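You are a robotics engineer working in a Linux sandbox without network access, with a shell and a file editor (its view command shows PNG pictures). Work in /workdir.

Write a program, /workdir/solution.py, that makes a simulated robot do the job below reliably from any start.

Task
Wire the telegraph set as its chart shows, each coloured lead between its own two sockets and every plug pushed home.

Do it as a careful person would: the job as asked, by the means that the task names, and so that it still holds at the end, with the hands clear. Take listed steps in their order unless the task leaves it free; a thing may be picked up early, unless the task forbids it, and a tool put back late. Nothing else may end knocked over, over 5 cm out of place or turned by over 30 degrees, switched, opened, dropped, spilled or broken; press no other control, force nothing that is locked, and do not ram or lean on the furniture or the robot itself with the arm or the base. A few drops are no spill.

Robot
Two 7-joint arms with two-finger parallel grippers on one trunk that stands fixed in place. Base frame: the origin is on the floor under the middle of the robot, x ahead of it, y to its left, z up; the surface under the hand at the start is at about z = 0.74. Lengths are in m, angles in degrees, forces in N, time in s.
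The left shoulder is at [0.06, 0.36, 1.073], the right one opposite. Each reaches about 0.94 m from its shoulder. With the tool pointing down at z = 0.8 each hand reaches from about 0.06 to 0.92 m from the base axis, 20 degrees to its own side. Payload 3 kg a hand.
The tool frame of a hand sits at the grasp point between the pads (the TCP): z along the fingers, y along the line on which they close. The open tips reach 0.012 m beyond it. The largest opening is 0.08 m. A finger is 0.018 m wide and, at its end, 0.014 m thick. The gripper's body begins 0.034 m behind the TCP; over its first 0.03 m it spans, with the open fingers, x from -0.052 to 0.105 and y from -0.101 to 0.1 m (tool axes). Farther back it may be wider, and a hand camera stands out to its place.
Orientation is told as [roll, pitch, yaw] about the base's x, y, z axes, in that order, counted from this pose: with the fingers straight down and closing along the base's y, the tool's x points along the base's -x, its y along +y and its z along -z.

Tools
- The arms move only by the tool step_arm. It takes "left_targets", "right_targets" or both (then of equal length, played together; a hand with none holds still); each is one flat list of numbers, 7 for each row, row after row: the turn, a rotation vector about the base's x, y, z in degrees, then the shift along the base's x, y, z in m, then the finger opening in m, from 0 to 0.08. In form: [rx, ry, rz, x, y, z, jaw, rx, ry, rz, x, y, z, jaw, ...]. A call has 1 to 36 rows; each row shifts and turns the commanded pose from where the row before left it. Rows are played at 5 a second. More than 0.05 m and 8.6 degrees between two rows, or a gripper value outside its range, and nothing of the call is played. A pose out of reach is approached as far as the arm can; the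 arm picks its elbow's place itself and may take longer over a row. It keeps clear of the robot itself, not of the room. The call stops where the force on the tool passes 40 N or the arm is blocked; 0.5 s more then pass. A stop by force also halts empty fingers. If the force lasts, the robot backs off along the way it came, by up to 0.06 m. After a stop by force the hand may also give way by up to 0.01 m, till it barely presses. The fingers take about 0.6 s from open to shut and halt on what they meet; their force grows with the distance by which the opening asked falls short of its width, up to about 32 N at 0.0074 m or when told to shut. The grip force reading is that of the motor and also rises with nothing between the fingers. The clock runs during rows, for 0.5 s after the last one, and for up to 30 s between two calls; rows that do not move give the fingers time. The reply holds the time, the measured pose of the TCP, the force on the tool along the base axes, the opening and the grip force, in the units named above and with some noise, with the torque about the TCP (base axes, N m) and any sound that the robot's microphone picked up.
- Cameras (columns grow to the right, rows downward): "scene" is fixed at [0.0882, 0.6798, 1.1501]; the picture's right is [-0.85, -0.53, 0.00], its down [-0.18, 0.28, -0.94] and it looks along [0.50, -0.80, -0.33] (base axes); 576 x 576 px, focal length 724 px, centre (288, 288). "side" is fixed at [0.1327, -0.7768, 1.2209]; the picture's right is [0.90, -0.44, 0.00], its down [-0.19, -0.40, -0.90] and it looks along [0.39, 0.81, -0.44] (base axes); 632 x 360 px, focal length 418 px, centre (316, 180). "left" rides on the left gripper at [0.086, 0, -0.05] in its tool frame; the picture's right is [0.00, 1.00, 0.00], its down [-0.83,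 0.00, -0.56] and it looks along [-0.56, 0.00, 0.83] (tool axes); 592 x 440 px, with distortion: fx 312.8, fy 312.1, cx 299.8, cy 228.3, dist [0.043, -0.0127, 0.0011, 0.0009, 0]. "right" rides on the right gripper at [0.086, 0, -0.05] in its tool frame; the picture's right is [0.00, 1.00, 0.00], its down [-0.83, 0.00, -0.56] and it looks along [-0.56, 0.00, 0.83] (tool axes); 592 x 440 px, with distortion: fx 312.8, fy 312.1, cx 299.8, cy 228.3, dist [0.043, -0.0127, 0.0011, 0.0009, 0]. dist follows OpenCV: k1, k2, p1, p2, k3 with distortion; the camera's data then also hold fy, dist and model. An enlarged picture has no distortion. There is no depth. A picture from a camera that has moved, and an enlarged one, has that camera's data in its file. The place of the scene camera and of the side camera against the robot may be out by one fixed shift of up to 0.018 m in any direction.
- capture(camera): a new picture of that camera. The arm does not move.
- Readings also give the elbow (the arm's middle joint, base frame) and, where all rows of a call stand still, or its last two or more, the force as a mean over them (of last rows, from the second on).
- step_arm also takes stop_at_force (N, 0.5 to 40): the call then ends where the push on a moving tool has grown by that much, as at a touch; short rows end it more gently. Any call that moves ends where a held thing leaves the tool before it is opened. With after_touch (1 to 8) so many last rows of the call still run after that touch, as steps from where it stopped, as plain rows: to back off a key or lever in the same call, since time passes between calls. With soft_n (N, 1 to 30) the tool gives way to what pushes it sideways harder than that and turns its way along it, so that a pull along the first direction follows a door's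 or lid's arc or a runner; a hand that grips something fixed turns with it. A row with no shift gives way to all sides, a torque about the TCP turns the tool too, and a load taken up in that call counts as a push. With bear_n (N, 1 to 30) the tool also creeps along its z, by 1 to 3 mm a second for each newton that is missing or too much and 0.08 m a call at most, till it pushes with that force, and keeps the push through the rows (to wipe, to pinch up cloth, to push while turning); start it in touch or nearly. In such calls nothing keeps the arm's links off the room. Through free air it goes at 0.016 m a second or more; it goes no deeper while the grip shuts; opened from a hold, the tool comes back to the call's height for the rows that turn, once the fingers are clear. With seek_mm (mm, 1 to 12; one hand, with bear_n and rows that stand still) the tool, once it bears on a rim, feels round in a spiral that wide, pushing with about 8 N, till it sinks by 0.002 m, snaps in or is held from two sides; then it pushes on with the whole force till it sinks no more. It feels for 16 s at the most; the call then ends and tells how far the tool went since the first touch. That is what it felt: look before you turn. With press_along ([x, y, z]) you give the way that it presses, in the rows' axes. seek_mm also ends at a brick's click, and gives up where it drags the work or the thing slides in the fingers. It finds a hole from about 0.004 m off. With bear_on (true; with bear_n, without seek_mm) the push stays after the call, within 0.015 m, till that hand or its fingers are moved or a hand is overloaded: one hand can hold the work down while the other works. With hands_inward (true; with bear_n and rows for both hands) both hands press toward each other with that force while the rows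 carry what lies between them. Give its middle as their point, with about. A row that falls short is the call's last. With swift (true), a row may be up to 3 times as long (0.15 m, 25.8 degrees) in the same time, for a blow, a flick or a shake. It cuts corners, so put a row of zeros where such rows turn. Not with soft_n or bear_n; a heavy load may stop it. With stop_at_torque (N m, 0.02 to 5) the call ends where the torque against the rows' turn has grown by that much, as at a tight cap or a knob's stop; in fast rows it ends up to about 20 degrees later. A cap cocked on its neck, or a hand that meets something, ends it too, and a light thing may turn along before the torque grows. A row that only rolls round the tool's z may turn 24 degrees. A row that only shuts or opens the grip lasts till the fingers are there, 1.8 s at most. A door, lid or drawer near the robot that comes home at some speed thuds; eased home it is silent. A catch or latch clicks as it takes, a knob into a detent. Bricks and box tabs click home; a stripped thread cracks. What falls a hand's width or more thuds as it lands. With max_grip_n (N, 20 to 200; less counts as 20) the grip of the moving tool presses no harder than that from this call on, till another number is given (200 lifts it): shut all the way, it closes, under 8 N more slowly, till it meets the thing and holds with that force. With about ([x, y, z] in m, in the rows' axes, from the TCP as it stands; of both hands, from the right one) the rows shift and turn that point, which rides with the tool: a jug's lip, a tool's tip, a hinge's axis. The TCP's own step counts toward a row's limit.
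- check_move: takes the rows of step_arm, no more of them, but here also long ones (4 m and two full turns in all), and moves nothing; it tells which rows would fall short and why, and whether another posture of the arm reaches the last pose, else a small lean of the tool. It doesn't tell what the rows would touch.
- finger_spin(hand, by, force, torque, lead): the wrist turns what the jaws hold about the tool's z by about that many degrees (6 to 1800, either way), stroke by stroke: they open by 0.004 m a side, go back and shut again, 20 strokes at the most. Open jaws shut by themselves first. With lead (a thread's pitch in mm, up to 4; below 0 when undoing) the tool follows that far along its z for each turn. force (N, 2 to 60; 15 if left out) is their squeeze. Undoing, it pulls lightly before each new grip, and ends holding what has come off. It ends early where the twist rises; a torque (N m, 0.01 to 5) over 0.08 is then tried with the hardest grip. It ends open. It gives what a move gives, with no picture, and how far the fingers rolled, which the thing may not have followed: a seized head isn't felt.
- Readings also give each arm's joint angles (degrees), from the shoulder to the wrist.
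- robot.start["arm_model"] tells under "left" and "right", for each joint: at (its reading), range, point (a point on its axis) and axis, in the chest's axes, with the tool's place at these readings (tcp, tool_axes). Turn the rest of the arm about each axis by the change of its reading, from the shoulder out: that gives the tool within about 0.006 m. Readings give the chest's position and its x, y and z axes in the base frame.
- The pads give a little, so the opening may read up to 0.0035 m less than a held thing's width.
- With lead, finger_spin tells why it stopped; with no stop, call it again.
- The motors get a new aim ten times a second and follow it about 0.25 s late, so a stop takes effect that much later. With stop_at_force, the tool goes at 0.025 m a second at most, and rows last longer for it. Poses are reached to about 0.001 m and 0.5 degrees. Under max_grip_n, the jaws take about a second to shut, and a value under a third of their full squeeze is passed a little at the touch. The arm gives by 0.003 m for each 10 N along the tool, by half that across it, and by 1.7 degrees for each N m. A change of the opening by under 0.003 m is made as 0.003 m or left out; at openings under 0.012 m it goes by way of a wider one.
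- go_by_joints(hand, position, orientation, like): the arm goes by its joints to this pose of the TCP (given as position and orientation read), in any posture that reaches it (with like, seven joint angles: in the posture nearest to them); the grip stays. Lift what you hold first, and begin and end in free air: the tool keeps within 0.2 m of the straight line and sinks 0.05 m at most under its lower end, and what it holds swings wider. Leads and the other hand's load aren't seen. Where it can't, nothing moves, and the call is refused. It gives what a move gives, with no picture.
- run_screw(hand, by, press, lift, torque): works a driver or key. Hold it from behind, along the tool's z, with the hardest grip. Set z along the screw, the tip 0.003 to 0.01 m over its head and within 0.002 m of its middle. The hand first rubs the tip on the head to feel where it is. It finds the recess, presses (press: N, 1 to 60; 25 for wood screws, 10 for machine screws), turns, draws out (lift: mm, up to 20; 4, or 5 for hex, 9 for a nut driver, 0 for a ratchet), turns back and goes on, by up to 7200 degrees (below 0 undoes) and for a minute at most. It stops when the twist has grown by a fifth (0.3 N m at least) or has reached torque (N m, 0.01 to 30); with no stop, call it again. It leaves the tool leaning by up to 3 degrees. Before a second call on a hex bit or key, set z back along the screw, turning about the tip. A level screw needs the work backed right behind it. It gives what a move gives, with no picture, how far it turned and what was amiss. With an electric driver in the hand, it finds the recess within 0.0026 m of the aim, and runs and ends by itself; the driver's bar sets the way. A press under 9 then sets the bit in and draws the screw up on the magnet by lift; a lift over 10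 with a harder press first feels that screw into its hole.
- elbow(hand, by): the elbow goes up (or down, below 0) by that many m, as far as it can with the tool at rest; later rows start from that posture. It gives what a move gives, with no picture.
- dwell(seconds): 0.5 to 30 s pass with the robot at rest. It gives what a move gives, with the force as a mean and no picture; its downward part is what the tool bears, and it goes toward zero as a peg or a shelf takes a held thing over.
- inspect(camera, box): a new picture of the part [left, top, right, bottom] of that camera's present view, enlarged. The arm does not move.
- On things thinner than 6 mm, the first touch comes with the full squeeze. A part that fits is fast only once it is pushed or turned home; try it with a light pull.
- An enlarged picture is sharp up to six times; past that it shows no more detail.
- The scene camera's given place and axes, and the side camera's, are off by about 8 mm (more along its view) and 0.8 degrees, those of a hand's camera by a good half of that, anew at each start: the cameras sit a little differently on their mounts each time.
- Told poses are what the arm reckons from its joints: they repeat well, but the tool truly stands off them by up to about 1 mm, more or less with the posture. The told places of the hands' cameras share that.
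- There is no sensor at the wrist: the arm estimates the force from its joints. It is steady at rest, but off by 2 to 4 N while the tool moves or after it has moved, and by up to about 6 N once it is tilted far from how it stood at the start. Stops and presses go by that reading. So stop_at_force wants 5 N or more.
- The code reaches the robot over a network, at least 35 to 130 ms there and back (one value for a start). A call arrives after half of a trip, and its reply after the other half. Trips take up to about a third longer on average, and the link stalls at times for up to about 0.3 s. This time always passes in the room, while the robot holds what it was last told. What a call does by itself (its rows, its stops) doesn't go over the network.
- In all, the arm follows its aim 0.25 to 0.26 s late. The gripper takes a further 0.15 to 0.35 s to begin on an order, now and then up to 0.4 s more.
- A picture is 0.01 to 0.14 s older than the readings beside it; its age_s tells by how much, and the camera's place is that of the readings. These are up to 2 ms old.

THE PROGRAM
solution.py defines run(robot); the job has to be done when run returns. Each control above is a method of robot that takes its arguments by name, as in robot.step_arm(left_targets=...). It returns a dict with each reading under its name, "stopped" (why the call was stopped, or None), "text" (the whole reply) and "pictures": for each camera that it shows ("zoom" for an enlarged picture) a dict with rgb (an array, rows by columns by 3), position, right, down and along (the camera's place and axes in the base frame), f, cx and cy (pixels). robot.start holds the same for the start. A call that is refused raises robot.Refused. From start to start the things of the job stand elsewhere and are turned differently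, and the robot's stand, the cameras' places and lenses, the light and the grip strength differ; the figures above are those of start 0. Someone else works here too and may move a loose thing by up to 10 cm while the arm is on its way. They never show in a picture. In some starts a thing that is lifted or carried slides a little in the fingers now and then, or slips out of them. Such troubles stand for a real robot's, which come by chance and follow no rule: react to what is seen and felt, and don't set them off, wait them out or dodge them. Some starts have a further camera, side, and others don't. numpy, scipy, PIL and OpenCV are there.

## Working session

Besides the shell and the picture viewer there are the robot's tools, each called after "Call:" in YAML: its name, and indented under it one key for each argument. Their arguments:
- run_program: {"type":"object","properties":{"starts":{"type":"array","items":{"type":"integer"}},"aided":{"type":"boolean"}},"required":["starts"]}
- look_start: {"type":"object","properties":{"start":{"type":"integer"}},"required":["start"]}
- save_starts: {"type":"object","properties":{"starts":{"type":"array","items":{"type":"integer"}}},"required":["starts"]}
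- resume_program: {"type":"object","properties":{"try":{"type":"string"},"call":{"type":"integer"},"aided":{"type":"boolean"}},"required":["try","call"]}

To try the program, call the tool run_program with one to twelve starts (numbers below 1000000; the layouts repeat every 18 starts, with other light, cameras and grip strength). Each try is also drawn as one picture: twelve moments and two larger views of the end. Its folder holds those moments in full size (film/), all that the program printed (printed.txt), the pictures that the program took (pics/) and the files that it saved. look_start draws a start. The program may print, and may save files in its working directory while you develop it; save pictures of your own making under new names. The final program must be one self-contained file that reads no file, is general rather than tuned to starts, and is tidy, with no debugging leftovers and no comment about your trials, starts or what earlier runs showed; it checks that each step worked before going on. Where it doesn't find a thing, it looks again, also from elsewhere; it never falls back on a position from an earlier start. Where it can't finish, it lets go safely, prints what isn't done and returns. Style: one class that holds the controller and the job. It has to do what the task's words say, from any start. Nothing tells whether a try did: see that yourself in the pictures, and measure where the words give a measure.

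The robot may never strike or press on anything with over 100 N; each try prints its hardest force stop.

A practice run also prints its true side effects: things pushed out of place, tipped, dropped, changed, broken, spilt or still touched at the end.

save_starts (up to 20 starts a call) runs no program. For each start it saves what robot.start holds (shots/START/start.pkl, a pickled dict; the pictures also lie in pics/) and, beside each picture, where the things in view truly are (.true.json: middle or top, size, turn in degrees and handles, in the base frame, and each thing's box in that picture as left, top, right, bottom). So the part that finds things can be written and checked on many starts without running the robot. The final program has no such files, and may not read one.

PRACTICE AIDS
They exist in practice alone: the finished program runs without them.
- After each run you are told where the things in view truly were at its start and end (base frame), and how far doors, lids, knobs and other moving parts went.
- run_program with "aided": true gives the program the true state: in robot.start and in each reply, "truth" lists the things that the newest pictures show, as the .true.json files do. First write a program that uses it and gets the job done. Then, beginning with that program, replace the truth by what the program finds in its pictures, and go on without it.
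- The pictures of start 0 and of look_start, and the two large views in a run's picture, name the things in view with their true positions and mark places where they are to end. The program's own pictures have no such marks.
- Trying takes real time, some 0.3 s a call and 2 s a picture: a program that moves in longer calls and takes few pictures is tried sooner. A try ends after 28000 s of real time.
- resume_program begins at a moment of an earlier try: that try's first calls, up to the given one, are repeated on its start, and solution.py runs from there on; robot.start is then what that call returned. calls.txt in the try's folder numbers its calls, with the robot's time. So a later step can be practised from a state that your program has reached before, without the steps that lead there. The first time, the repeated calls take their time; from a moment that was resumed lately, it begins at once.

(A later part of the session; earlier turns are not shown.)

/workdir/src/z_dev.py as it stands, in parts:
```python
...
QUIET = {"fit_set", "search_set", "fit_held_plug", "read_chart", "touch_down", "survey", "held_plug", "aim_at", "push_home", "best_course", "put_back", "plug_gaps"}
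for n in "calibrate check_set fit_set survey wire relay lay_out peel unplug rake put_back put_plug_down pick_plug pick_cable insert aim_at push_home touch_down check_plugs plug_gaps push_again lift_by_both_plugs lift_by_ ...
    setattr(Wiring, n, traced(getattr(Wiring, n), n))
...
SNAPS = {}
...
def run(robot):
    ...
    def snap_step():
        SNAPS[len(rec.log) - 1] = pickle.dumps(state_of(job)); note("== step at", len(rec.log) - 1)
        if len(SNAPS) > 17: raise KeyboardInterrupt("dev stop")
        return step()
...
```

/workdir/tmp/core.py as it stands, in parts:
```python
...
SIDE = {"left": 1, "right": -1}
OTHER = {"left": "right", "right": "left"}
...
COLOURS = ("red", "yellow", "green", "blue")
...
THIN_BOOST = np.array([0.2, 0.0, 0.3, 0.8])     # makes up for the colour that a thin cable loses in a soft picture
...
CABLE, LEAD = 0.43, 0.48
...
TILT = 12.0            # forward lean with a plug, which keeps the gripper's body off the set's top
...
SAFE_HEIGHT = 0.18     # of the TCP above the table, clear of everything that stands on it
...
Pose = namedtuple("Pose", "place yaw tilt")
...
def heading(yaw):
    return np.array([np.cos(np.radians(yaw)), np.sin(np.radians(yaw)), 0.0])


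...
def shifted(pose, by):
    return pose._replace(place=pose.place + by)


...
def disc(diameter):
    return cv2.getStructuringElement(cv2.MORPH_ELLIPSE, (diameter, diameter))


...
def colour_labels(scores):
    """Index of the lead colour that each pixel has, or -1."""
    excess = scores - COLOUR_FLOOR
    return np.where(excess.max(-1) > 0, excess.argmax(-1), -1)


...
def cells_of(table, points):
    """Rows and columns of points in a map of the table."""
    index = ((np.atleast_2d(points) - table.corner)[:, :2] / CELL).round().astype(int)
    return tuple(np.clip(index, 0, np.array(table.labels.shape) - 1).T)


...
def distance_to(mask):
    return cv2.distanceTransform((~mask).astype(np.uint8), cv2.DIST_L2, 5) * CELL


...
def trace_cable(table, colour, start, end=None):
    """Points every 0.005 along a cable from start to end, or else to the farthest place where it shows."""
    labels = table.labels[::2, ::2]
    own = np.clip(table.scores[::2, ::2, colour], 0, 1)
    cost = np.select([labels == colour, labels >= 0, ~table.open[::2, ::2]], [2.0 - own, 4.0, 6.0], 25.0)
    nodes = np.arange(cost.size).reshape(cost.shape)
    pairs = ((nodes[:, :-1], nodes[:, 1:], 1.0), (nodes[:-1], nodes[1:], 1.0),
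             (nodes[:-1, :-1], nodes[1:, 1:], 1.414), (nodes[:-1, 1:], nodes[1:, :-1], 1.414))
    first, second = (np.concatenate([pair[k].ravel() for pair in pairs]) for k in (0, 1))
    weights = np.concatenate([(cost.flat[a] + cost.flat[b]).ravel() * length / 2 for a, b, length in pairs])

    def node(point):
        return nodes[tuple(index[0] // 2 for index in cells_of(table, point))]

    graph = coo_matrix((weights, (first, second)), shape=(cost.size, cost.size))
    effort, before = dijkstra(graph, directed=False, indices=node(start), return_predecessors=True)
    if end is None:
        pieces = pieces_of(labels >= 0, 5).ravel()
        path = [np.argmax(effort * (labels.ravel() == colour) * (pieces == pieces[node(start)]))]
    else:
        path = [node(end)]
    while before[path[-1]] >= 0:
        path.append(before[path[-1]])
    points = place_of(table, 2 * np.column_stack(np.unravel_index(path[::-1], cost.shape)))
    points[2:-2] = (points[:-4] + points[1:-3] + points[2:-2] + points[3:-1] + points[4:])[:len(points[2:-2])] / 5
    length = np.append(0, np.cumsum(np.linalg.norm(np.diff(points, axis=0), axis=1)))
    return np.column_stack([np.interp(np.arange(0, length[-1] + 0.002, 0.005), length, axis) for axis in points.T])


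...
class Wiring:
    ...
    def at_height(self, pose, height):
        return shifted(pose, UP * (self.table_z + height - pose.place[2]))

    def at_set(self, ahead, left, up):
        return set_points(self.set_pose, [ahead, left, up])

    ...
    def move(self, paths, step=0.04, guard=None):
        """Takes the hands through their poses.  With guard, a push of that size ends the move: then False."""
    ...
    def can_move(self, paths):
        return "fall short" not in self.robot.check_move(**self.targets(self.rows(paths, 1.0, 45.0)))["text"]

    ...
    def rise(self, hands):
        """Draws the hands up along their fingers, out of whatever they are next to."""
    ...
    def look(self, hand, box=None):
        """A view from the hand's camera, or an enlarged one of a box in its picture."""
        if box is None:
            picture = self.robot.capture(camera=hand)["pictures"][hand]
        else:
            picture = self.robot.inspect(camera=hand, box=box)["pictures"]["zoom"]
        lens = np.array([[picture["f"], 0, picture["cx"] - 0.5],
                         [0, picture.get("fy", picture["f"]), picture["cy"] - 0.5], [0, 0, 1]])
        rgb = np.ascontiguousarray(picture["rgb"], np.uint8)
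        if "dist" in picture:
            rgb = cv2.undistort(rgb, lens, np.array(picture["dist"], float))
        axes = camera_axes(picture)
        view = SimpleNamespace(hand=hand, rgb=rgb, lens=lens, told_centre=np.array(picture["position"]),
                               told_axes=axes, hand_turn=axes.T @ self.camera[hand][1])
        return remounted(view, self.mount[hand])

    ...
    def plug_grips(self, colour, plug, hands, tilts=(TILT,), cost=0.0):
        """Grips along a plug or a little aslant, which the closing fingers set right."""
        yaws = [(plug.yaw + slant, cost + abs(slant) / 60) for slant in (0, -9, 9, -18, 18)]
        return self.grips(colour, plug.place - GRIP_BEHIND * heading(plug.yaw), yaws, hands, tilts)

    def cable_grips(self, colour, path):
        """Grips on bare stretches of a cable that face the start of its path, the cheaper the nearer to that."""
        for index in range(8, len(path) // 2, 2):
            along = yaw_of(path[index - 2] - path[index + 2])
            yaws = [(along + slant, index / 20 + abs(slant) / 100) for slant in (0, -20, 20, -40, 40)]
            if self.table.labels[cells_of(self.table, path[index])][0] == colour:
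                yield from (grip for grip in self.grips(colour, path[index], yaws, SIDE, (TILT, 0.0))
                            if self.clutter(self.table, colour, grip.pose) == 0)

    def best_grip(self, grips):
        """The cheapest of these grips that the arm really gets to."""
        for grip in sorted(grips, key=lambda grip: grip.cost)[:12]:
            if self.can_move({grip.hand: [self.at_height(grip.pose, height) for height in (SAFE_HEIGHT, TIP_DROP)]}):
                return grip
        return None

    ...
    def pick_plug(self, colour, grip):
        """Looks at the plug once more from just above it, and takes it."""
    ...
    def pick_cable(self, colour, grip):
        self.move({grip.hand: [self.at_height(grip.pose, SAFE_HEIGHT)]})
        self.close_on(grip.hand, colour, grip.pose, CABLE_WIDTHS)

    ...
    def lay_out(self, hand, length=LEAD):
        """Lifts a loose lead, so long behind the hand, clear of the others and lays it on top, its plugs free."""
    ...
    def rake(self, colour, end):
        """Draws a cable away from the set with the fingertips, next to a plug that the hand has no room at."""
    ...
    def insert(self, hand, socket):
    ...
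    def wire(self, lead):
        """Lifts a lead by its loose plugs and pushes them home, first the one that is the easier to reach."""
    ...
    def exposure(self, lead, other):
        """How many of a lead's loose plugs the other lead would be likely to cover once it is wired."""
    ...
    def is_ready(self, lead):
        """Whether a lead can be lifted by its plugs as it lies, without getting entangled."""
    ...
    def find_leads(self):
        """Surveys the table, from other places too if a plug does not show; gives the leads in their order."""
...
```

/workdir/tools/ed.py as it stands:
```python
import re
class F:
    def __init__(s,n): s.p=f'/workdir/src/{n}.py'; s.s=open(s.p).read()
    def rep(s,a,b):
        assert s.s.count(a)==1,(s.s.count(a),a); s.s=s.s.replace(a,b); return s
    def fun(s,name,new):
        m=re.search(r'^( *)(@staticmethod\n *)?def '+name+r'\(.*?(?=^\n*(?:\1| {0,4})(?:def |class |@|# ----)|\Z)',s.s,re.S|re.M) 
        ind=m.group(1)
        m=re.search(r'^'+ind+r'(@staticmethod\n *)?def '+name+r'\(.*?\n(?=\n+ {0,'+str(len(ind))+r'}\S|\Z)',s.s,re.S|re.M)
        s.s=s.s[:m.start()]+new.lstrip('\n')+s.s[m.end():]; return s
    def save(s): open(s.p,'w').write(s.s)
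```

View /workdir/tmp/o.png

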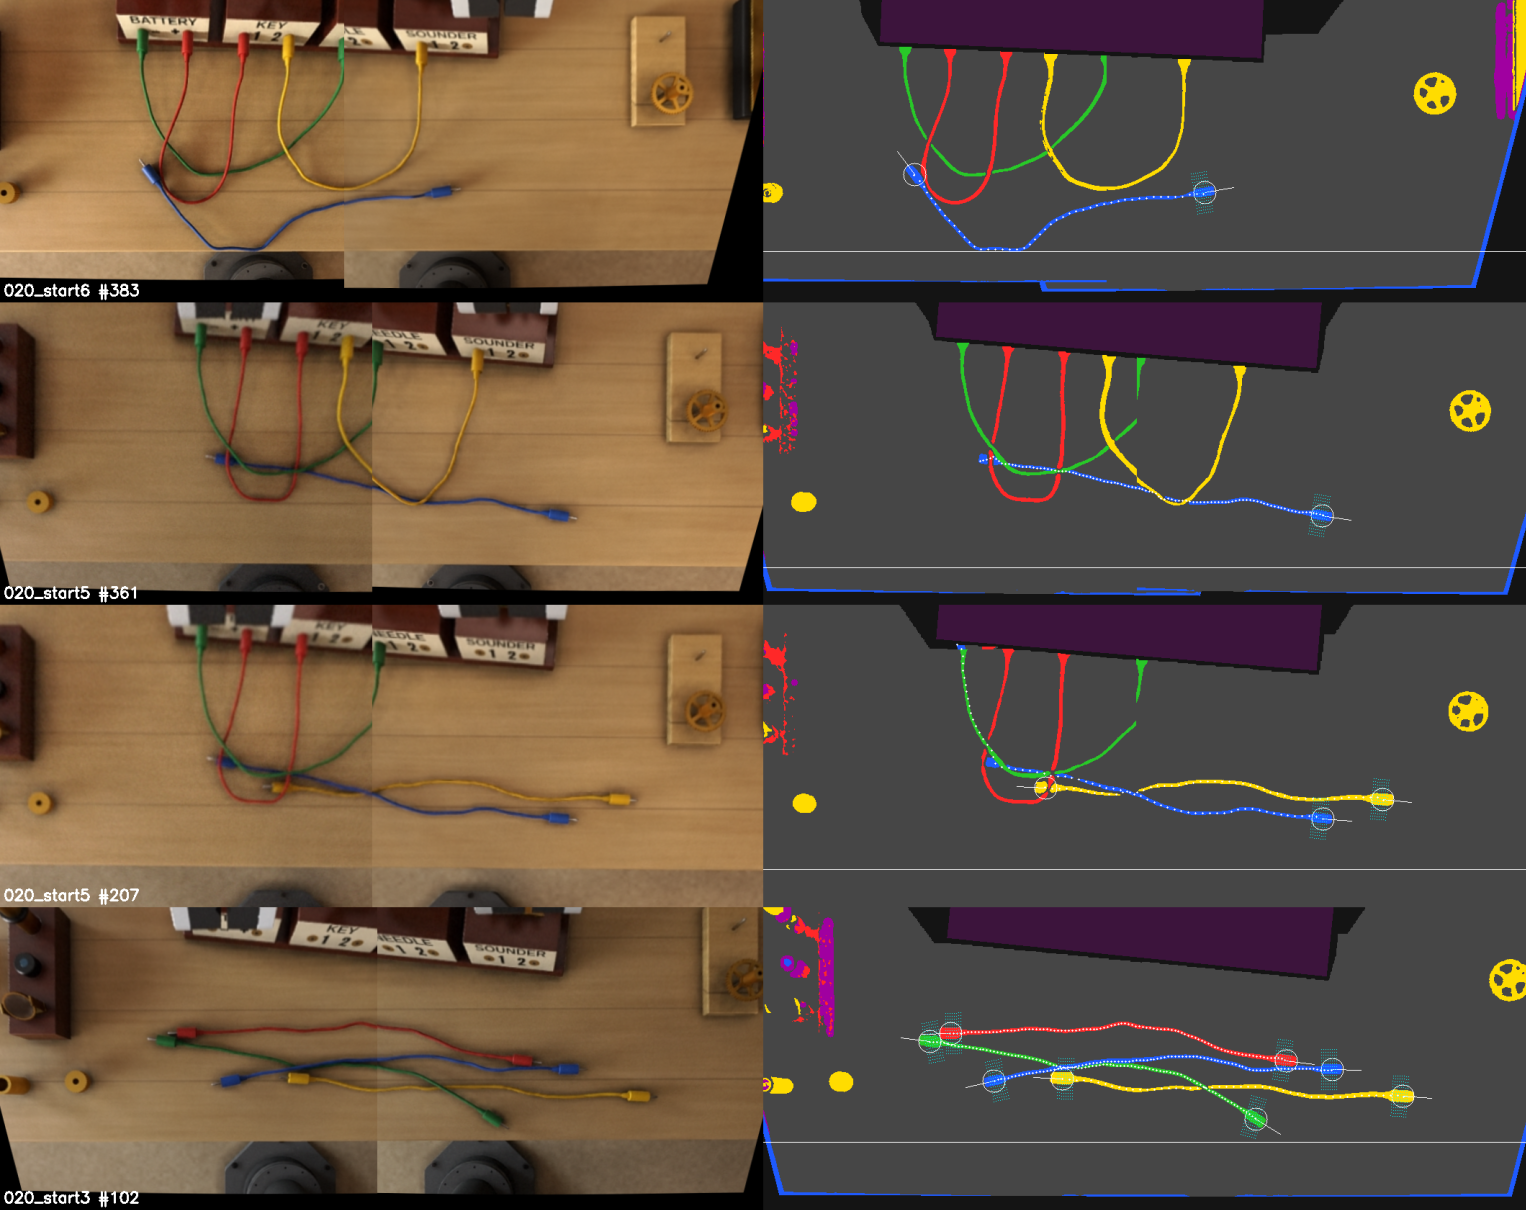

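```bash
cd /workdir && python3 - <<'E'
import sys; sys.path.insert(0,'tools')
from ed import F
f=F('c_class')
f.rep('''        labels = colour_labels(scores + THIN_BOOST * cv2.morphologyEx(np.maximum(scores, 0), cv2.MORPH_TOPHAT, disc(11)))
''','''        padded = np.where(np.isfinite(nearest)[..., None], np.maximum(layers[..., :4], 0), np.float32(1))
        ridges = cv2.morphologyEx(padded, cv2.MORPH_TOPHAT, disc(11)) * is_open[..., None]
        labels = colour_labels(scores + THIN_BOOST * ridges)
''')
f.rep('''                cost += abs(slant) / 200 + abs(foot[1] + head[1]) / 4
''','''                dragged = self.table.loop_room[cells_of(self.table, foot + 0.05 * heading(way))][0]
                cost += np.exp(-dragged / 0.03) + abs(slant) / 200 + abs(foot[1] + head[1]) / 4
''')
f.fun('peel','''
    def brace(self, hand, aside):
        """Sets the shut fingers against the front of the set, so far to the left of its middle."""
        pose = self.at_height(Pose(self.at_set(-0.035, aside, 0), self.set_yaw, 30.0), 0.052)
        self.opening[hand] = 0.0
        self.move({hand: [self.at_height(shifted(pose, -0.03 * self.inward), SAFE_HEIGHT), pose]})
        if self.move({hand: [shifted(pose, 0.028 * self.inward)]}, step=0.002, guard=6):
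            raise RuntimeError("the set's front is not where it seemed to be")

    def peel(self, hand, caught):
        """Draws a cable out from under the set, low over the table, while the other hand holds the set back."""
        other, start = OTHER[hand], self.at_height(self.pose(hand), 0.04)
        side = np.sign((caught - self.set_pose[:3]) @ heading(self.set_yaw + 90))
        aside = side * max(side * (start.place - self.set_pose[:3]) @ heading(self.set_yaw + 90), 0.33)
        near, far = (self.at_height(start._replace(place=self.at_set(ahead, aside, 0)), 0.04) for ahead in (-0.16, -0.33))
        self.brace(other, 0.105 * side)
        try:
            self.move({hand: [start, near]}, guard=25)
            self.picked_at[hand] = self.pose(hand)
            self.move({hand: [far]}, guard=25)
            self.move({hand: [shifted(self.pose(hand), 0.03 * self.inward)]})
        finally:
            self.move({other: [shifted(self.pose(other), -0.02 * self.inward)]})
            self.rise([other])
''')
f.fun('relay','''
    def relay(self, lead):
        """Takes a loose lead by a plug, or else by its cable, out from among the others and lays it out anew."""
        colour = lead.colour
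        grips = []
        for end in lead.ends:
            if end.plug:
                cost = 1.5 * end.in_loop + (end.under_set[0] / 30 if lead.trapped else 0.0)
                grips += self.plug_grips(colour, end.plug, SIDE, (TILT, 0.0), cost)
        grip = self.best_grip(grips)
        if grip:
            self.pick_plug(colour, grip)
        else:
            elbow_room = distance_to(self.table.bulky & (self.table.labels != colour))
            ends = sorted(lead.ends, key=lambda end: -elbow_room[cells_of(self.table, end.path[0] - 0.06 * self.inward)][0])
            if any(self.rake(colour, end) for end in ends if end.cramped):
                return
            grip = self.best_grip(grip for end in ends for grip in self.cable_grips(colour, end.path))
            if not grip:
                if any(self.rake(colour, end) for end in ends):
                    return
                raise RuntimeError(f"the {COLOURS[colour]} lead cannot be gripped anywhere")
            self.pick_cable(colour, grip)
        end = min(lead.ends, key=lambda end: np.linalg.norm(end.path[0] - grip.pose.place))
        if lead.trapped:
            self.peel(grip.hand, end.path[end.under_set[0]])
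        self.lay_out(grip.hand, LEAD - min(np.linalg.norm(end.path[0] - grip.pose.place), LEAD / 2))
''')
f.fun('next_lead','''
    def next_lead(self):
        """Takes one step on one lead."""
        lead = self.find_leads()[0]
        if self.is_ready(lead):
            self.wire(lead)
        else:
            self.rearranged[lead.colour] += 1
            (self.unplug if lead.half_wired else self.relay)(lead)
''')
f.fun('urgency','''
    def urgency(self, lead, leads):
        """Sort key of the leads: first those close to the set or half wired, then those with the least in their way."""
        close = not self.plugged and (lead.trapped or any(end.cramped for end in lead.ends))
        covered = 0 if lead.colour == self.uppermost else len(lead.covered)
        trouble = sum(end.grip.cost if end.grip else 1.5 for end in lead.ends) + 2 * (not self.is_ready(lead))
        harm = sum(self.exposure(other, lead) - self.exposure(lead, other) for other in leads if other is not lead)
        tired = 3 * max(0, self.rearranged[lead.colour] - 3)
        return 10 * covered - 8 * close - 40 * lead.trapped - 15 * lead.half_wired + trouble + harm + tired
''')
f.rep("if match < 0.7 or not -24 < pitch < -2 or not 0.011 < front[0] < 0.028:","if match < 0.7 or not -30 < pitch < -3 or not 0.01 < front[0] < 0.028:")
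f.rep("np.clip(-pitch, 10.0, 18.0)","np.clip(-pitch, 10.0, 26.0)")
f.save()
b=F('b_table')
b.rep("np.arange(-28, 15, 0.5)","np.arange(-40, 15, 0.5)")
b.save()
E
python3 tools/r2.py 020_start6:383 020_start5:207 020_start10:40 -l
```

```text
(no output)
```

View /workdir/tmp/o.png

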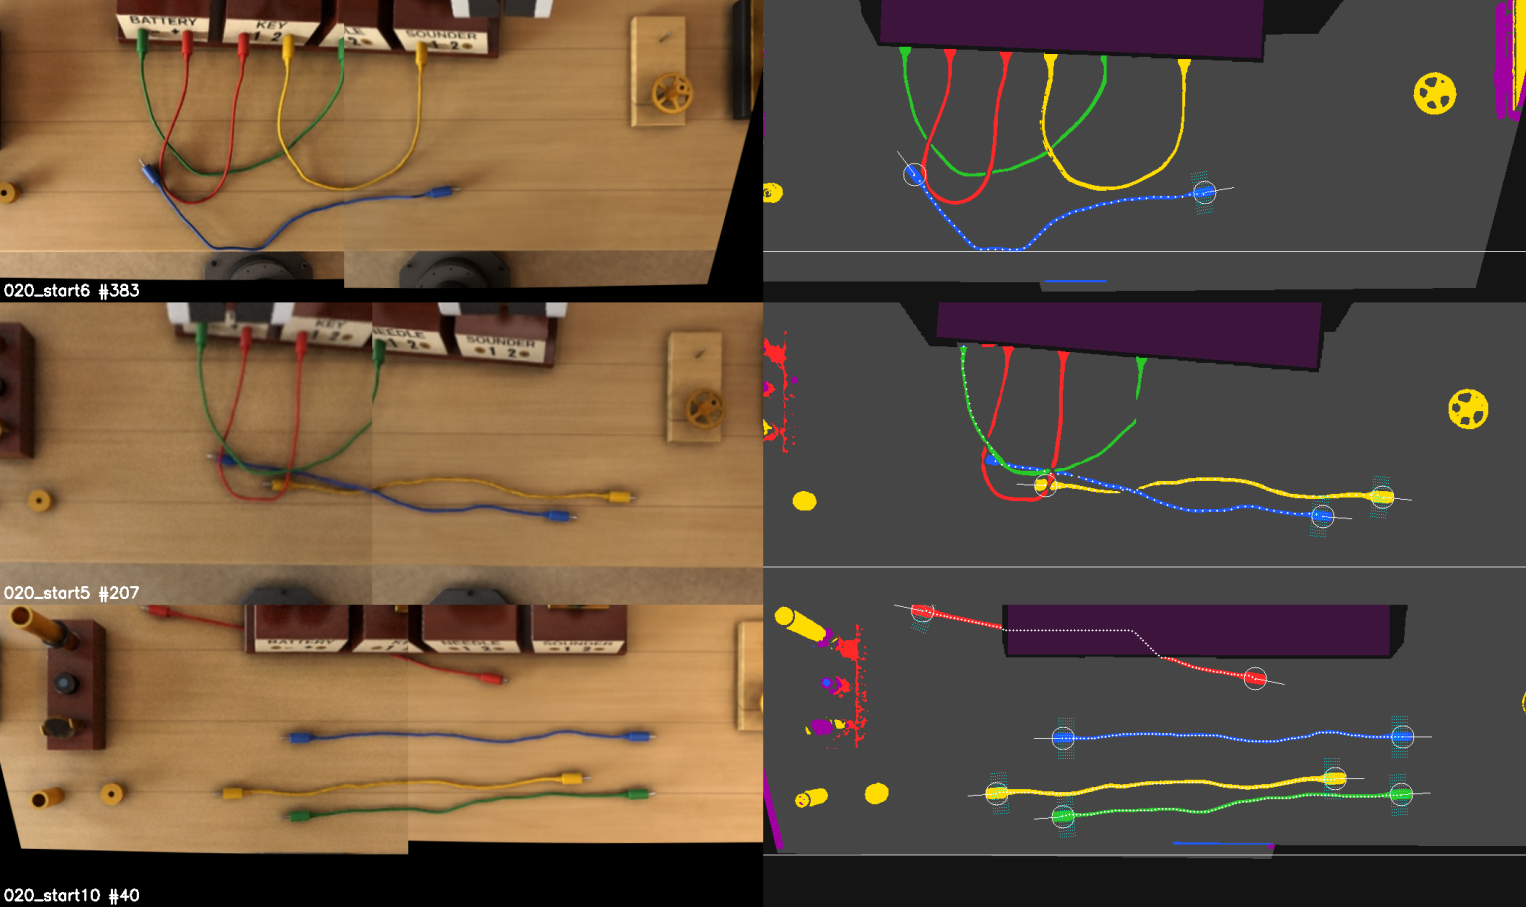

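```bash
cd /workdir && python3 - <<'E'
import sys; sys.path.insert(0,'tools')
from ed import F
f=F('c_class')
f.rep('''            rgb = cv2.undistort(rgb, lens, np.array(picture["dist"], float))
''','''            maps = cv2.initUndistortRectifyMap(lens, np.array(picture["dist"]), None, lens, rgb.shape[1::-1], cv2.CV_32F)
            rgb = cv2.remap(rgb, *maps, cv2.INTER_LINEAR, borderMode=cv2.BORDER_REPLICATE)
''')
f.fun('peel','''
    def peel(self, hand, caught):
        """Draws a cable out from under the set, low over the table, while the other hand holds the set back."""
        other, side, start = OTHER[hand], SIDE[hand], self.at_height(self.pose(hand), 0.04)
        left = heading(self.set_yaw + 90)
        braced = 0.11 * np.sign((caught - self.set_pose[:3]) @ left)
        aside = braced + side * np.clip(side * ((start.place - self.set_pose[:3]) @ left - braced), 0.225, 0.25)
        near, far = (self.at_height(start._replace(place=self.at_set(ahead, aside, 0)), 0.04) for ahead in (-0.17, -0.33))
        self.brace(other, braced)
        try:
            self.move({hand: [start, near]}, guard=25)
            self.picked_at[hand] = self.pose(hand)
            if self.can_move({hand: [far]}):
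                self.move({hand: [far]}, guard=25)
            self.move({hand: [shifted(self.pose(hand), 0.02 * self.inward)]})
        finally:
            self.move({other: [shifted(self.pose(other), -0.02 * self.inward)]})
            self.rise([other])
''')
f.fun('relay','''
    def take_loose(self, lead):
        """Grips a loose lead by a plug, or else by its cable, and gives the grip; or rakes it and gives None."""
        colour = lead.colour
        takers = [[hand] if lead.trapped else list(SIDE) for hand in SIDE]
        grips = []
        for end, hands in zip(lead.ends, takers):
            if end.plug:
                cost = 1.5 * end.in_loop + (end.under_set[0] / 30 if lead.trapped else 0.0)
                grips += self.plug_grips(colour, end.plug, hands, (TILT, 0.0), cost)
        grip = self.best_grip(grips)
        if grip:
            self.pick_plug(colour, grip)
            return grip
        gaps = distance_to(self.table.bulky & (self.table.labels != colour))
        ends = sorted(lead.ends, key=lambda end: -gaps[cells_of(self.table, end.path[0] - 0.06 * self.inward)][0])
        if not lead.trapped and any(self.rake(colour, end) for end in ends if end.cramped):
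            return None
        grip = self.best_grip(grip for end, hands in zip(lead.ends, takers)
                              for grip in self.cable_grips(colour, end.path, hands))
        if grip:
            self.pick_cable(colour, grip)
        elif not any(self.rake(colour, end) for end in ends):
            raise RuntimeError(f"the {COLOURS[colour]} lead cannot be gripped anywhere")
        return grip

    def relay(self, lead):
        """Takes a loose lead out from among the others and lays it out anew."""
        grip = self.take_loose(lead)
        if grip:
            distances = [np.linalg.norm(end.path[0] - grip.pose.place) for end in lead.ends]
            end = lead.ends[np.argmin(distances)]
            if lead.trapped:
                self.peel(grip.hand, end.path[end.under_set[0]])
            self.lay_out(grip.hand, max(LEAD - min(distances), LEAD / 2))
''')
f.rep("def cable_grips(self, colour, path):","def cable_grips(self, colour, path, hands):")
f.rep("yaws, SIDE, (TILT, 0.0))","yaws, hands, (TILT, 0.0))")
f.fun('urgency','''
    def urgency(self, lead, leads):
        """Sort key of the leads: those that must come early go first, then those with the least in their way."""
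        ready, uppermost, moves = self.is_ready(lead), lead.colour == self.uppermost, self.rearranged[lead.colour]
        early = 15 * lead.half_wired + 9 * (uppermost and ready)
        if not self.plugged and moves < 3:
            early += 40 * lead.trapped + 7 * any(end.cramped for end in lead.ends)
        covered = 0 if uppermost else len(lead.covered)
        trouble = sum(end.grip.cost if end.grip else 1.5 for end in lead.ends) + 2 * (not ready)
        harm = sum(self.exposure(other, lead) - self.exposure(lead, other) for other in leads if other is not lead)
        return 10 * covered + trouble + harm + 3 * max(0, moves - 3) - early
''')
f.save()
b=F('b_table')
b.rep('''    return np.column_stack([np.interp(np.arange(0, length[-1] + 0.002, 0.005), length, axis) for axis in points.T])
''','''    stations = np.arange(0, (min(length[-1], LEAD) if end is None else length[-1]) + 0.002, 0.005)
    return np.column_stack([np.interp(stations, length, axis) for axis in points.T])
''')
b.save()
z=F('z_dev')
z.rep("lay_out peel unplug","lay_out peel brace unplug").rep("len(SNAPS) > 17","len(SNAPS) > 20")
z.save()
E
python3 tools/r2.py 020_start6:383 020_start5:207 020_start10:40 -l && python3 tools/build.py full
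```

```text
(no output)
```

Call:
run_program:
  starts: [25,46,19,20]
  aided: true

```text
start 25: the program ran to its end; ended at 876 s after 612 calls; force stops 0; side effects: none; picture: runs/021_start25/film.png
truly, at the start (base frame, m): red lead middle [0.593, -0.013, 0.743]; red plug middle [0.62, 0.223, 0.748], turned -6.0 degrees; red plug middle [0.565, -0.249, 0.747], turned 173.0 degrees; yellow lead middle [0.462, -0.055, 0.743]; yellow plug middle [0.455, 0.183, 0.747], turned 2.0 degrees; yellow plug middle [0.473, -0.292, 0.747], turned -178.0 degrees; blue lead middle [0.501, -0.17, 0.743]; blue plug middle [0.54, 0.065, 0.747], turned -10.0 degrees; blue plug middle [0.46, -0.404, 0.747], turned 170.0 degrees; green lead middle [0.402, -0.025, 0.743]; green plug middle [0.396, 0.213, 0.747], turned 1.0 degrees; green plug middle [0.406, -0.263, 0.747], turned -179.0 degrees; telegraph set middle [0.693, -0.089, 0.814], turned -85.0 degrees; new wheel middle [0.58, -0.535, 0.772], turned -90.0 degrees; wheel stand middle [0.62, -0.535, 0.756], turned -90.0 degrees; swivel mirror middle [0.544, 0.415, 0.784], turned -75.0 degrees
truly, at the end (base frame, m): red lead middle [0.593, -0.013, 0.743]; red plug middle [0.62, 0.223, 0.748], turned -6.0 degrees; red plug middle [0.565, -0.249, 0.747], turned 173.0 degrees; yellow lead middle [0.507, -0.171, 0.759]; yellow plug middle [0.635, -0.261, 0.775], turned -86.0 degrees; yellow plug middle [0.616, -0.06, 0.775], turned -87.0 degrees; blue lead middle [0.514, -0.268, 0.754]; blue plug middle [0.64, -0.319, 0.775], turned -84.0 degrees; blue plug middle [0.629, -0.19, 0.775], turned -85.0 degrees; green lead middle [0.501, -0.012, 0.755]; green plug middle [0.599, 0.127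, 0.775], turned -85.0 degrees; green plug middle [0.623, -0.132, 0.775], turned -85.0 degrees; swivel mirror middle [0.544, 0.415, 0.784], turned -75.0 degrees; brass column middle [0.45, 0.455, 0.757], turned -90.0 degrees; knurled nut middle [0.455, 0.37, 0.747], turned -90.0 degrees; black eyepiece middle [0.6, 0.415, 0.77], turned -90.0 degrees
setback: the red lead cannot be gripped anywhere
setback: the red lead cannot be gripped anywhere
setback: the red lead cannot be gripped anywhere
setback: the red lead cannot be gripped anywhere
setback: the red lead cannot be gripped anywhere
setback: the red lead cannot be gripped anywhere
setback: the red lead cannot be gripped anywhere
setback: the red lead cannot be gripped anywhere
setback: the red lead cannot be gripped anywhere
setback: the red lead cannot be gripped anywhere
setback: the red lead cannot be gripped anywhere
setback: the red lead cannot be gripped anywhere
setback: the red lead cannot be gripped anywhere
setback: the red lead cannot be gripped anywhere
setback: the red lead cannot be gripped anywhere
steps: relay wire wire relay wire relay rake rake rake rake relay rake rake rake rake relay rake rake rake rake relay rake rake rake rake relay rake rake rake rake relay rake rake rake rake relay rake rake rake rake relay rake rake rake rake relay rake rake rake rake relay rake rake rake rake relay rake rake rake rake relay rake rake rake rake relay rake rake rake rake relay rake rake rake rake relay rake rake rake rake

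start 46: the program ran to its end; ended at 1119 s after 703 calls; force stops 0; side effects: none; picture: runs/021_start46/film.png
truly, at the start (base frame, m): red lead middle [0.713, 0.076, 0.743]; red plug middle [0.759, 0.31, 0.747], turned -11.0 degrees; red plug middle [0.666, -0.157, 0.747], turned 170.0 degrees; yellow lead middle [0.515, -0.031, 0.743]; yellow plug middle [0.505, 0.207, 0.747], turned 3.0 degrees; yellow plug middle [0.527, -0.268, 0.747], turned -177.0 degrees; blue lead middle [0.586, -0.123, 0.743]; blue plug middle [0.582, 0.115, 0.747], turned 0.0 degrees; blue plug middle [0.586, -0.361, 0.747], turned -180.0 degrees; green lead middle [0.491, -0.123, 0.743]; green plug middle [0.474, 0.115, 0.747], turned 4.0 degrees; green plug middle [0.506, -0.36, 0.747], turned -176.0 degrees; new wheel middle [0.63, -0.535, 0.772], turned -90.0 degrees; wheel stand middle [0.67, -0.535, 0.756], turned -90.0 degrees; thumb nut middle [0.655, -0.664, 0.82], turned -90.0 degrees; knurled nut middle [0.505, 0.37, 0.747], turned -90.0 degrees
truly, at the end (base frame, m): red lead middle [0.631, 0.095, 0.747]; red plug middle [0.589, 0.294, 0.751], turned -39.0 degrees; red plug middle [0.647, -0.131, 0.749], turned 165.0 degrees; yellow lead middle [0.536, -0.166, 0.756]; yellow plug middle [0.672, -0.242, 0.776], turned -79.0 degrees; yellow plug middle [0.633, -0.043, 0.776], turned -79.0 degrees; blue lead middle [0.552, -0.254, 0.755]; blue plug middle [0.683, -0.299, 0.776], turned -79.0 degrees; blue plug middle [0.658, -0.171, 0.776], turned -80.0 degrees; green lead middle [0.514, -0.002, 0.756]; green plug middle [0.598, 0.141, 0.776], turned -79.0 degrees; green plug middle [0.647, -0.114, 0.776], turned -79.0 degrees; brass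 column middle [0.5, 0.455, 0.757], turned -90.0 degrees; knurled nut middle [0.505, 0.37, 0.747], turned -90.0 degrees; swivel mirror middle [0.594, 0.415, 0.784], turned -75.0 degrees; black eyepiece middle [0.65, 0.415, 0.77], turned -90.0 degrees
setback: the red lead is caught
setback: the red lead is caught
setback: the red lead is caught
setback: the plug sits badly in the fingers
setback: the red lead is caught
setback: the red lead is caught
setback: the red lead is caught
setback: the red lead is caught
setback: the remaining leads are not to be seen
setback: the remaining leads are not to be seen
setback: the remaining leads are not to be seen
setback: the remaining leads are not to be seen
setback: the remaining leads are not to be seen
setback: the remaining leads are not to be seen
setback: the remaining leads are not to be seen
steps: relay peel relay relay rake pick_cable relay wire wire relay wire put_plug_down wire relay relay relay pick_cable peel relay

start 19: the program ran to its end; ended at 687 s after 409 calls; force stops 0; side effects: none; picture: runs/021_start19/film.png
truly, at the start (base frame, m): red lead middle [0.509, 0.091, 0.743]; red plug middle [0.515, 0.329, 0.747], turned 0.0 degrees; red plug middle [0.499, -0.147, 0.747], turned 178.0 degrees; yellow lead middle [0.556, 0.099, 0.743]; yellow plug middle [0.565, 0.337, 0.747], turned -2.0 degrees; yellow plug middle [0.55, -0.139, 0.747], turned 178.0 degrees; blue lead middle [0.451, -0.082, 0.744]; blue plug middle [0.43, 0.152, 0.75], turned 13.0 degrees; blue plug middle [0.428, -0.318, 0.747], turned 168.0 degrees; green lead middle [0.409, 0.017, 0.743]; green plug middle [0.456, 0.25, 0.747], turned -12.0 degrees; green plug middle [0.359, -0.216, 0.747],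 turned 168.0 degrees; new wheel middle [0.53, -0.485, 0.772], turned -90.0 degrees; telegraph set middle [0.695, -0.035, 0.813], turned -93.0 degrees; lens tube middle [0.605, 0.465, 0.8], turned -90.0 degrees; wheel stand middle [0.57, -0.485, 0.756], turned -90.0 degrees
truly, at the end (base frame, m): red lead middle [0.506, 0.117, 0.755]; red plug middle [0.627, 0.063, 0.774], turned -93.0 degrees; red plug middle [0.631, 0.135, 0.774], turned -94.0 degrees; yellow lead middle [0.503, -0.08, 0.753]; yellow plug middle [0.611, -0.197, 0.774], turned -94.0 degrees; yellow plug middle [0.623, 0.005, 0.774], turned 87.0 degrees; blue lead middle [0.488, -0.191, 0.755]; blue plug middle [0.616, -0.125, 0.774], turned -94.0 degrees; blue plug middle [0.608, -0.255, 0.774], turned -93.0 degrees; green lead middle [0.518, 0.077, 0.755]; green plug middle [0.634, 0.193, 0.774], turned -93.0 degrees; green plug middle [0.619, -0.067, 0.774], turned -94.0 degrees; swivel mirror middle [0.494, 0.465, 0.784], turned -75.0 degrees; knurled nut middle [0.405, 0.42, 0.747], turned -90.0 degrees; brass column middle [0.4, 0.505, 0.757], turned -90.0 degrees; new wheel middle [0.53, -0.485, 0.772], turned -90.0 degrees
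setback: the plug sits badly in the fingers
all four leads are wired as the chart shows, and every plug is home
steps: relay wire put_plug_down wire wire wire relay wire

start 20: the program ran to its end; ended at 743 s after 445 calls; force stops 1, the hardest at 40 N; side effects: none; picture: runs/021_start20/film.png
truly, at the start (base frame, m): red lead middle [0.6, 0.045, 0.743]; red plug middle [0.612, 0.282, 0.747], turned -3.0 degrees; red plug middle [0.588, -0.193, 0.747], turned 177.0 degrees; yellow lead middle [0.575, -0.167, 0.743]; yellow plug middle [0.66, 0.052, 0.747], turned -32.0 degrees; yellow plug middle [0.536, -0.401, 0.747], turned 173.0 degrees; blue lead middle [0.521, -0.095, 0.743]; blue plug middle [0.514, 0.143, 0.747], turned 1.0 degrees; blue plug middle [0.526, -0.333, 0.747], turned -179.0 degrees; green lead middle [0.469, 0.02, 0.743]; green plug middle [0.495, 0.256, 0.747], turned -7.0 degrees; green plug middle [0.441, -0.217, 0.747], turned 173.0 degrees; telegraph set middle [0.735, -0.022, 0.813], turned -97.0 degrees; lens tube middle [0.655, 0.415, 0.8], turned -90.0 degrees; swivel mirror middle [0.544, 0.415, 0.784], turned -75.0 degrees; black eyepiece middle [0.6, 0.415, 0.77], turned -90.0 degrees
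truly, at the end (base frame, m): red lead middle [0.558, 0.138, 0.752]; red plug middle [0.674, 0.08, 0.774], turned -97.0 degrees; red plug middle [0.683, 0.152, 0.774], turned -98.0 degrees; yellow lead middle [0.537, -0.062, 0.753]; yellow plug middle [0.641, -0.178, 0.774], turned -97.0 degrees; yellow plug middle [0.667, 0.023, 0.774], turned -97.0 degrees; blue lead middle [0.519, -0.156, 0.755]; blue plug middle [0.651, -0.106, 0.774], turned -98.0 degrees; blue plug middle [0.634, -0.235, 0.774], turned -97.0 degrees; green lead middle [0.566, 0.103, 0.758]; green plug middle [0.658, -0.049, 0.774], turned -103.0 degrees; green plug middle [0.691, 0.209, 0.774], turned -100.0 degrees; swivel mirror middle [0.544, 0.415, 0.784], turned -75.0 degrees; black eyepiece middle [0.6, 0.415, 0.77], turned -90.0 degrees; optics block middle [0.6, 0.415, 0.757], turned -90.0 degrees; new wheel middle [0.58, -0.535, 0.772], turned -90.0 degrees
setback: the green plug does not lie as it seemed to
setback: the green plug does not lie as it seemed to
all four leads are wired as the chart shows, and every plug is home
steps: relay wire wire wire wire relay wire relay wire
```

```bash
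cd /workdir && tools/tr.sh 021_start46 0 200; awk '/^> peel/,/^> lay_out/' runs/021_start46/trace.txt | cut -c1-250 | head -40
```

```text
#30 < survey (<red TRAPPED [[0.757 0.31] 78 l 0.09] [[0.667 -0.154] -100 NOGRIP]>, <yellow [[0.505 0.206] 94 l -0.04] [[0.527 -0.264] -89 r 1.01]>, <green [[0.473 0.114] 94 l 1.04] [[0.507 -0.358] -87 r -0.07]>, <blue [[0.581 0.114] 90 l -0.02] [[0.587 -0.358] -89 r -0.07]>)
#30 > relay (<red TRAPPED 
#45 > peel (left, [0.7292 0.1905 0.7472])
#45 > brace (right, 0.11)
   #48 STOP 9.9 {'': 25} l [0.6368, 0.2827, 0.7822] [-1.5, 0.0, 78.3] F[6.0, -4.9, -3.6] o0.0129 
   #50 STOP 2.5 {'': 25} l [0.6065, 0.2751, 0.7854] [-1.4, 0.2, 78.4] F[5.4, -6.0, -2.0] o0.0129 
#54 < course ([0.5776 0.2888 1.2602], 77.9, -0.2) ([0.4692 -0.2206 0.7802], -102, -0.2) cost [1.06, 1.09, 1.11] 404
   #56 STOP 2.9 {'': 11} l [0.6248, 0.2743, 0.8148] [-0.3, -0.2, 78.1] F[3.3, -4.6, -3.9] o0.0129 
#63 PRINT setback: the red lead is caught
#74 < survey (<red [[0.633 0.294] 71 l 0.94] [[0.67 -0.141] -99 NOGRIP]>, <yellow [[0.505 0.206] 95 l -0.04] [[0.527 -0.264] -89 r 1.01]>, <green [[0.473 0.114] 94 l 1.04] [[0.507 -0.355] -87 r -0.07]>, <blue [[0.581 0.114] 90 l -0.02] [[0.587 -0.357] -89 r -0.07]>)
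#74 > relay (<red 
#90 < course ([0.584 0.287 1.2602], 71, 11.9) ([0.4693 -0.2202 0.7802], -102, 11.9) cost [1.03, 1.09, 1.11] 422
   #92 STOP 17.8 {'': 14} l [0.636, 0.2829, 0.8033] [-0.4, -12.1, 71.4] F[3.3, -4.1, -2.0] o0.0131 
#99 PRINT setback: the red lead is caught
#109 < survey (<red [[0.633 0.296] 72 NOGRIP] [[0.671 -0.14] -99 NOGRIP]>, <yellow [[0.505 0.204] 94 l -0.04] [[0.527 -0.266] -89 r 1.01]>, <green [[0.473 0.112] 94 l 1.04] [[0.507 -0.358] -87 r -0.07]>, <blue [[0.581 0.114] 90 l -0.02] [[0.587 -0.357] -89 r -0.07]>)
#109 > relay (<red 
#109 > rake (0, [[0.671 -0.14] -99 
#109 > pick_cable (0, (0.3485, left, ([0.6298 0.2575 0.7472], 108.5, 12)))
#123 < course ([0.5661 0.29 1.2602], 90, 11.7) ([0.4761 -0.1881 0.7802], -102, 11.7) cost [1.03, 1.09, 1.12] 426
   #125 STOP 164.9 {'': 17} l [0.6312, 0.2522, 0.7957] [0.0, -11.5, 108.4] F[0.5, -0.5, -1.8] o0.0028 
   #128 STOP 168.8 {'': 8} l [0.6285, 0.2636, 0.7788] [0.1, -12.3, 108.7] F[-0.8, -0.3, -0.1] o0.0028 
#131 PRINT setback: the red lead is caught
#145 < survey (<red TRAPPED [[0.627 0.298] 67 L465 l 0.94] [[0.669 -0.142] -99 L465 NOGRIP]>, <yellow [[0.505 0.206] 94 l -0.04] [[0.527 -0.264] -88 r 1.01]>, <green [[0.473 0.114] 94 l 1.04] [[0.507 -0.358] -87 r -0.07]>, <blue [[0.581 0.114] 90 NOGRIP] [[0.587 -0.36] -89 r -0.07]>)
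#145 > relay (<blue 
#160 < course ([0.5675 -0.26 1.2602], -88.5, 12) ([0.5175 0.2569 0.7802], 96, 12) cost [0.73, 0.73, 0.84] 426
#180 < survey (<red TRAPPED [[0.627 0.298] 66 L465 l -0.06] [[0.67 -0.142] -98 L465 NOGRIP]>, <yellow [[0.505 0.206] 94 l 1.08] [[0.527 -0.264] -88 r 1.01]>, <green [[0.473 0.114] 94 l 1.04] [[0.507 -0.358] -86 r -0.07]>, <blue [[0.517 0.262] 97 l -0.05] [[0.573 -0.202] -74 r -0.04]>)
#180 > wire (<blue 
> peel (left, [0.7292 0.1905 0.7472])
> brace (right, 0.11)
      #46 t49.6  r [0.6642, 0.0346, 0.7932] [0.1, -30.2, 0.3] F[-0.3, -0.4, 0.6] o0.0 
      #47 t52.8 {'stop_at_force': 6} r [0.685, 0.034, 0.7908] [0.0, -30.0, 0.0] F[-1.0, 1.1, -0.3] o0.0 stopped in row 13 (right hand): the force on the tool changed by as much as was asked; the commanded pose now lies on the row's line, as far along
      #48 t59.9 {'stop_at_force': 25} l [0.6368, 0.2827, 0.7822] [-1.5, 0.0, 78.3] F[6.0, -4.9, -3.6] o0.0129 stopped in row 5 (left hand): the force on the tool changed by as much as was asked; the commanded pose now lies on the row's line, as far a
      #50 t62.5 {'stop_at_force': 25} l [0.6065, 0.2751, 0.7854] [-1.4, 0.2, 78.4] F[5.4, -6.0, -2.0] o0.0129 stopped in row 2 (left hand): the force on the tool changed by as much as was asked; the commanded pose now lies on the row's line, as far a
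      #51 t63.4  l [0.6236, 0.2771, 0.7848] [0.6, 0.2, 77.9] F[0.9, -0.6, 1.3] o0.0129 
      #52 t64.3  r [0.6532, 0.038, 0.7885] [0.0, -29.1, 0.8] F[1.4, 0.3, -1.7] o0.0 
      #53 t66.1  r [0.6288, 0.0382, 0.914] [0.0, -29.1, 0.8] F[1.0, 0.2, -1.7] o0.0 
> lay_out (left, 0.4753)
> peel (left, [0.662  0.1869 0.7472])
> brace (right, 0.11)
      #511 t815.2  r [0.6338, 0.0315, 0.7925] [0.0, -30.1, 5.3] F[-1.5, -0.8, -1.3] o0.0 
      #512 t818.6 {'stop_at_force': 6} r [0.6537, 0.0344, 0.7912] [-0.1, -30.0, 5.4] F[-1.3, 0.7, -1.5] o0.0 stopped in row 14 (right hand): the force on the tool changed by as much as was asked; the commanded pose now lies on the row's line, as far 
      #513 t820.9 {'stop_at_force': 25} l [0.6164, 0.2579, 0.7765] [-0.1, -0.2, 86.3] F[0.7, -2.8, -0.4] o0.0035 stopped in row 2 (left hand): the force on the tool changed by as much as was asked; the commanded pose now lies on the row's line, as fa
      #515 t822.7 {'stop_at_force': 25} l [0.599, 0.2501, 0.7755] [-0.4, -0.4, 86.3] F[0.5, -2.3, -0.8] o0.0035 stopped in row 1 (left hand): the force on the tool changed by as much as was asked; the commanded pose now lies on the row's line, as far
      #516 t823.5  l [0.6186, 0.2526, 0.7758] [0.0, -0.1, 86.3] F[0.0, 0.4, 0.6] o0.0035 
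      #517 t824.2  r [0.6296, 0.0336, 0.7904] [0.0, -29.8, 5.5] F[1.0, 0.7, -0.9] o0.0 
      #518 t825.6  r [0.6039, 0.0315, 0.9129] [-0.1, -29.6, 5.6] F[-1.2, 0.6, -1.4] o0.0 
> lay_out (left, 0.4423)
```

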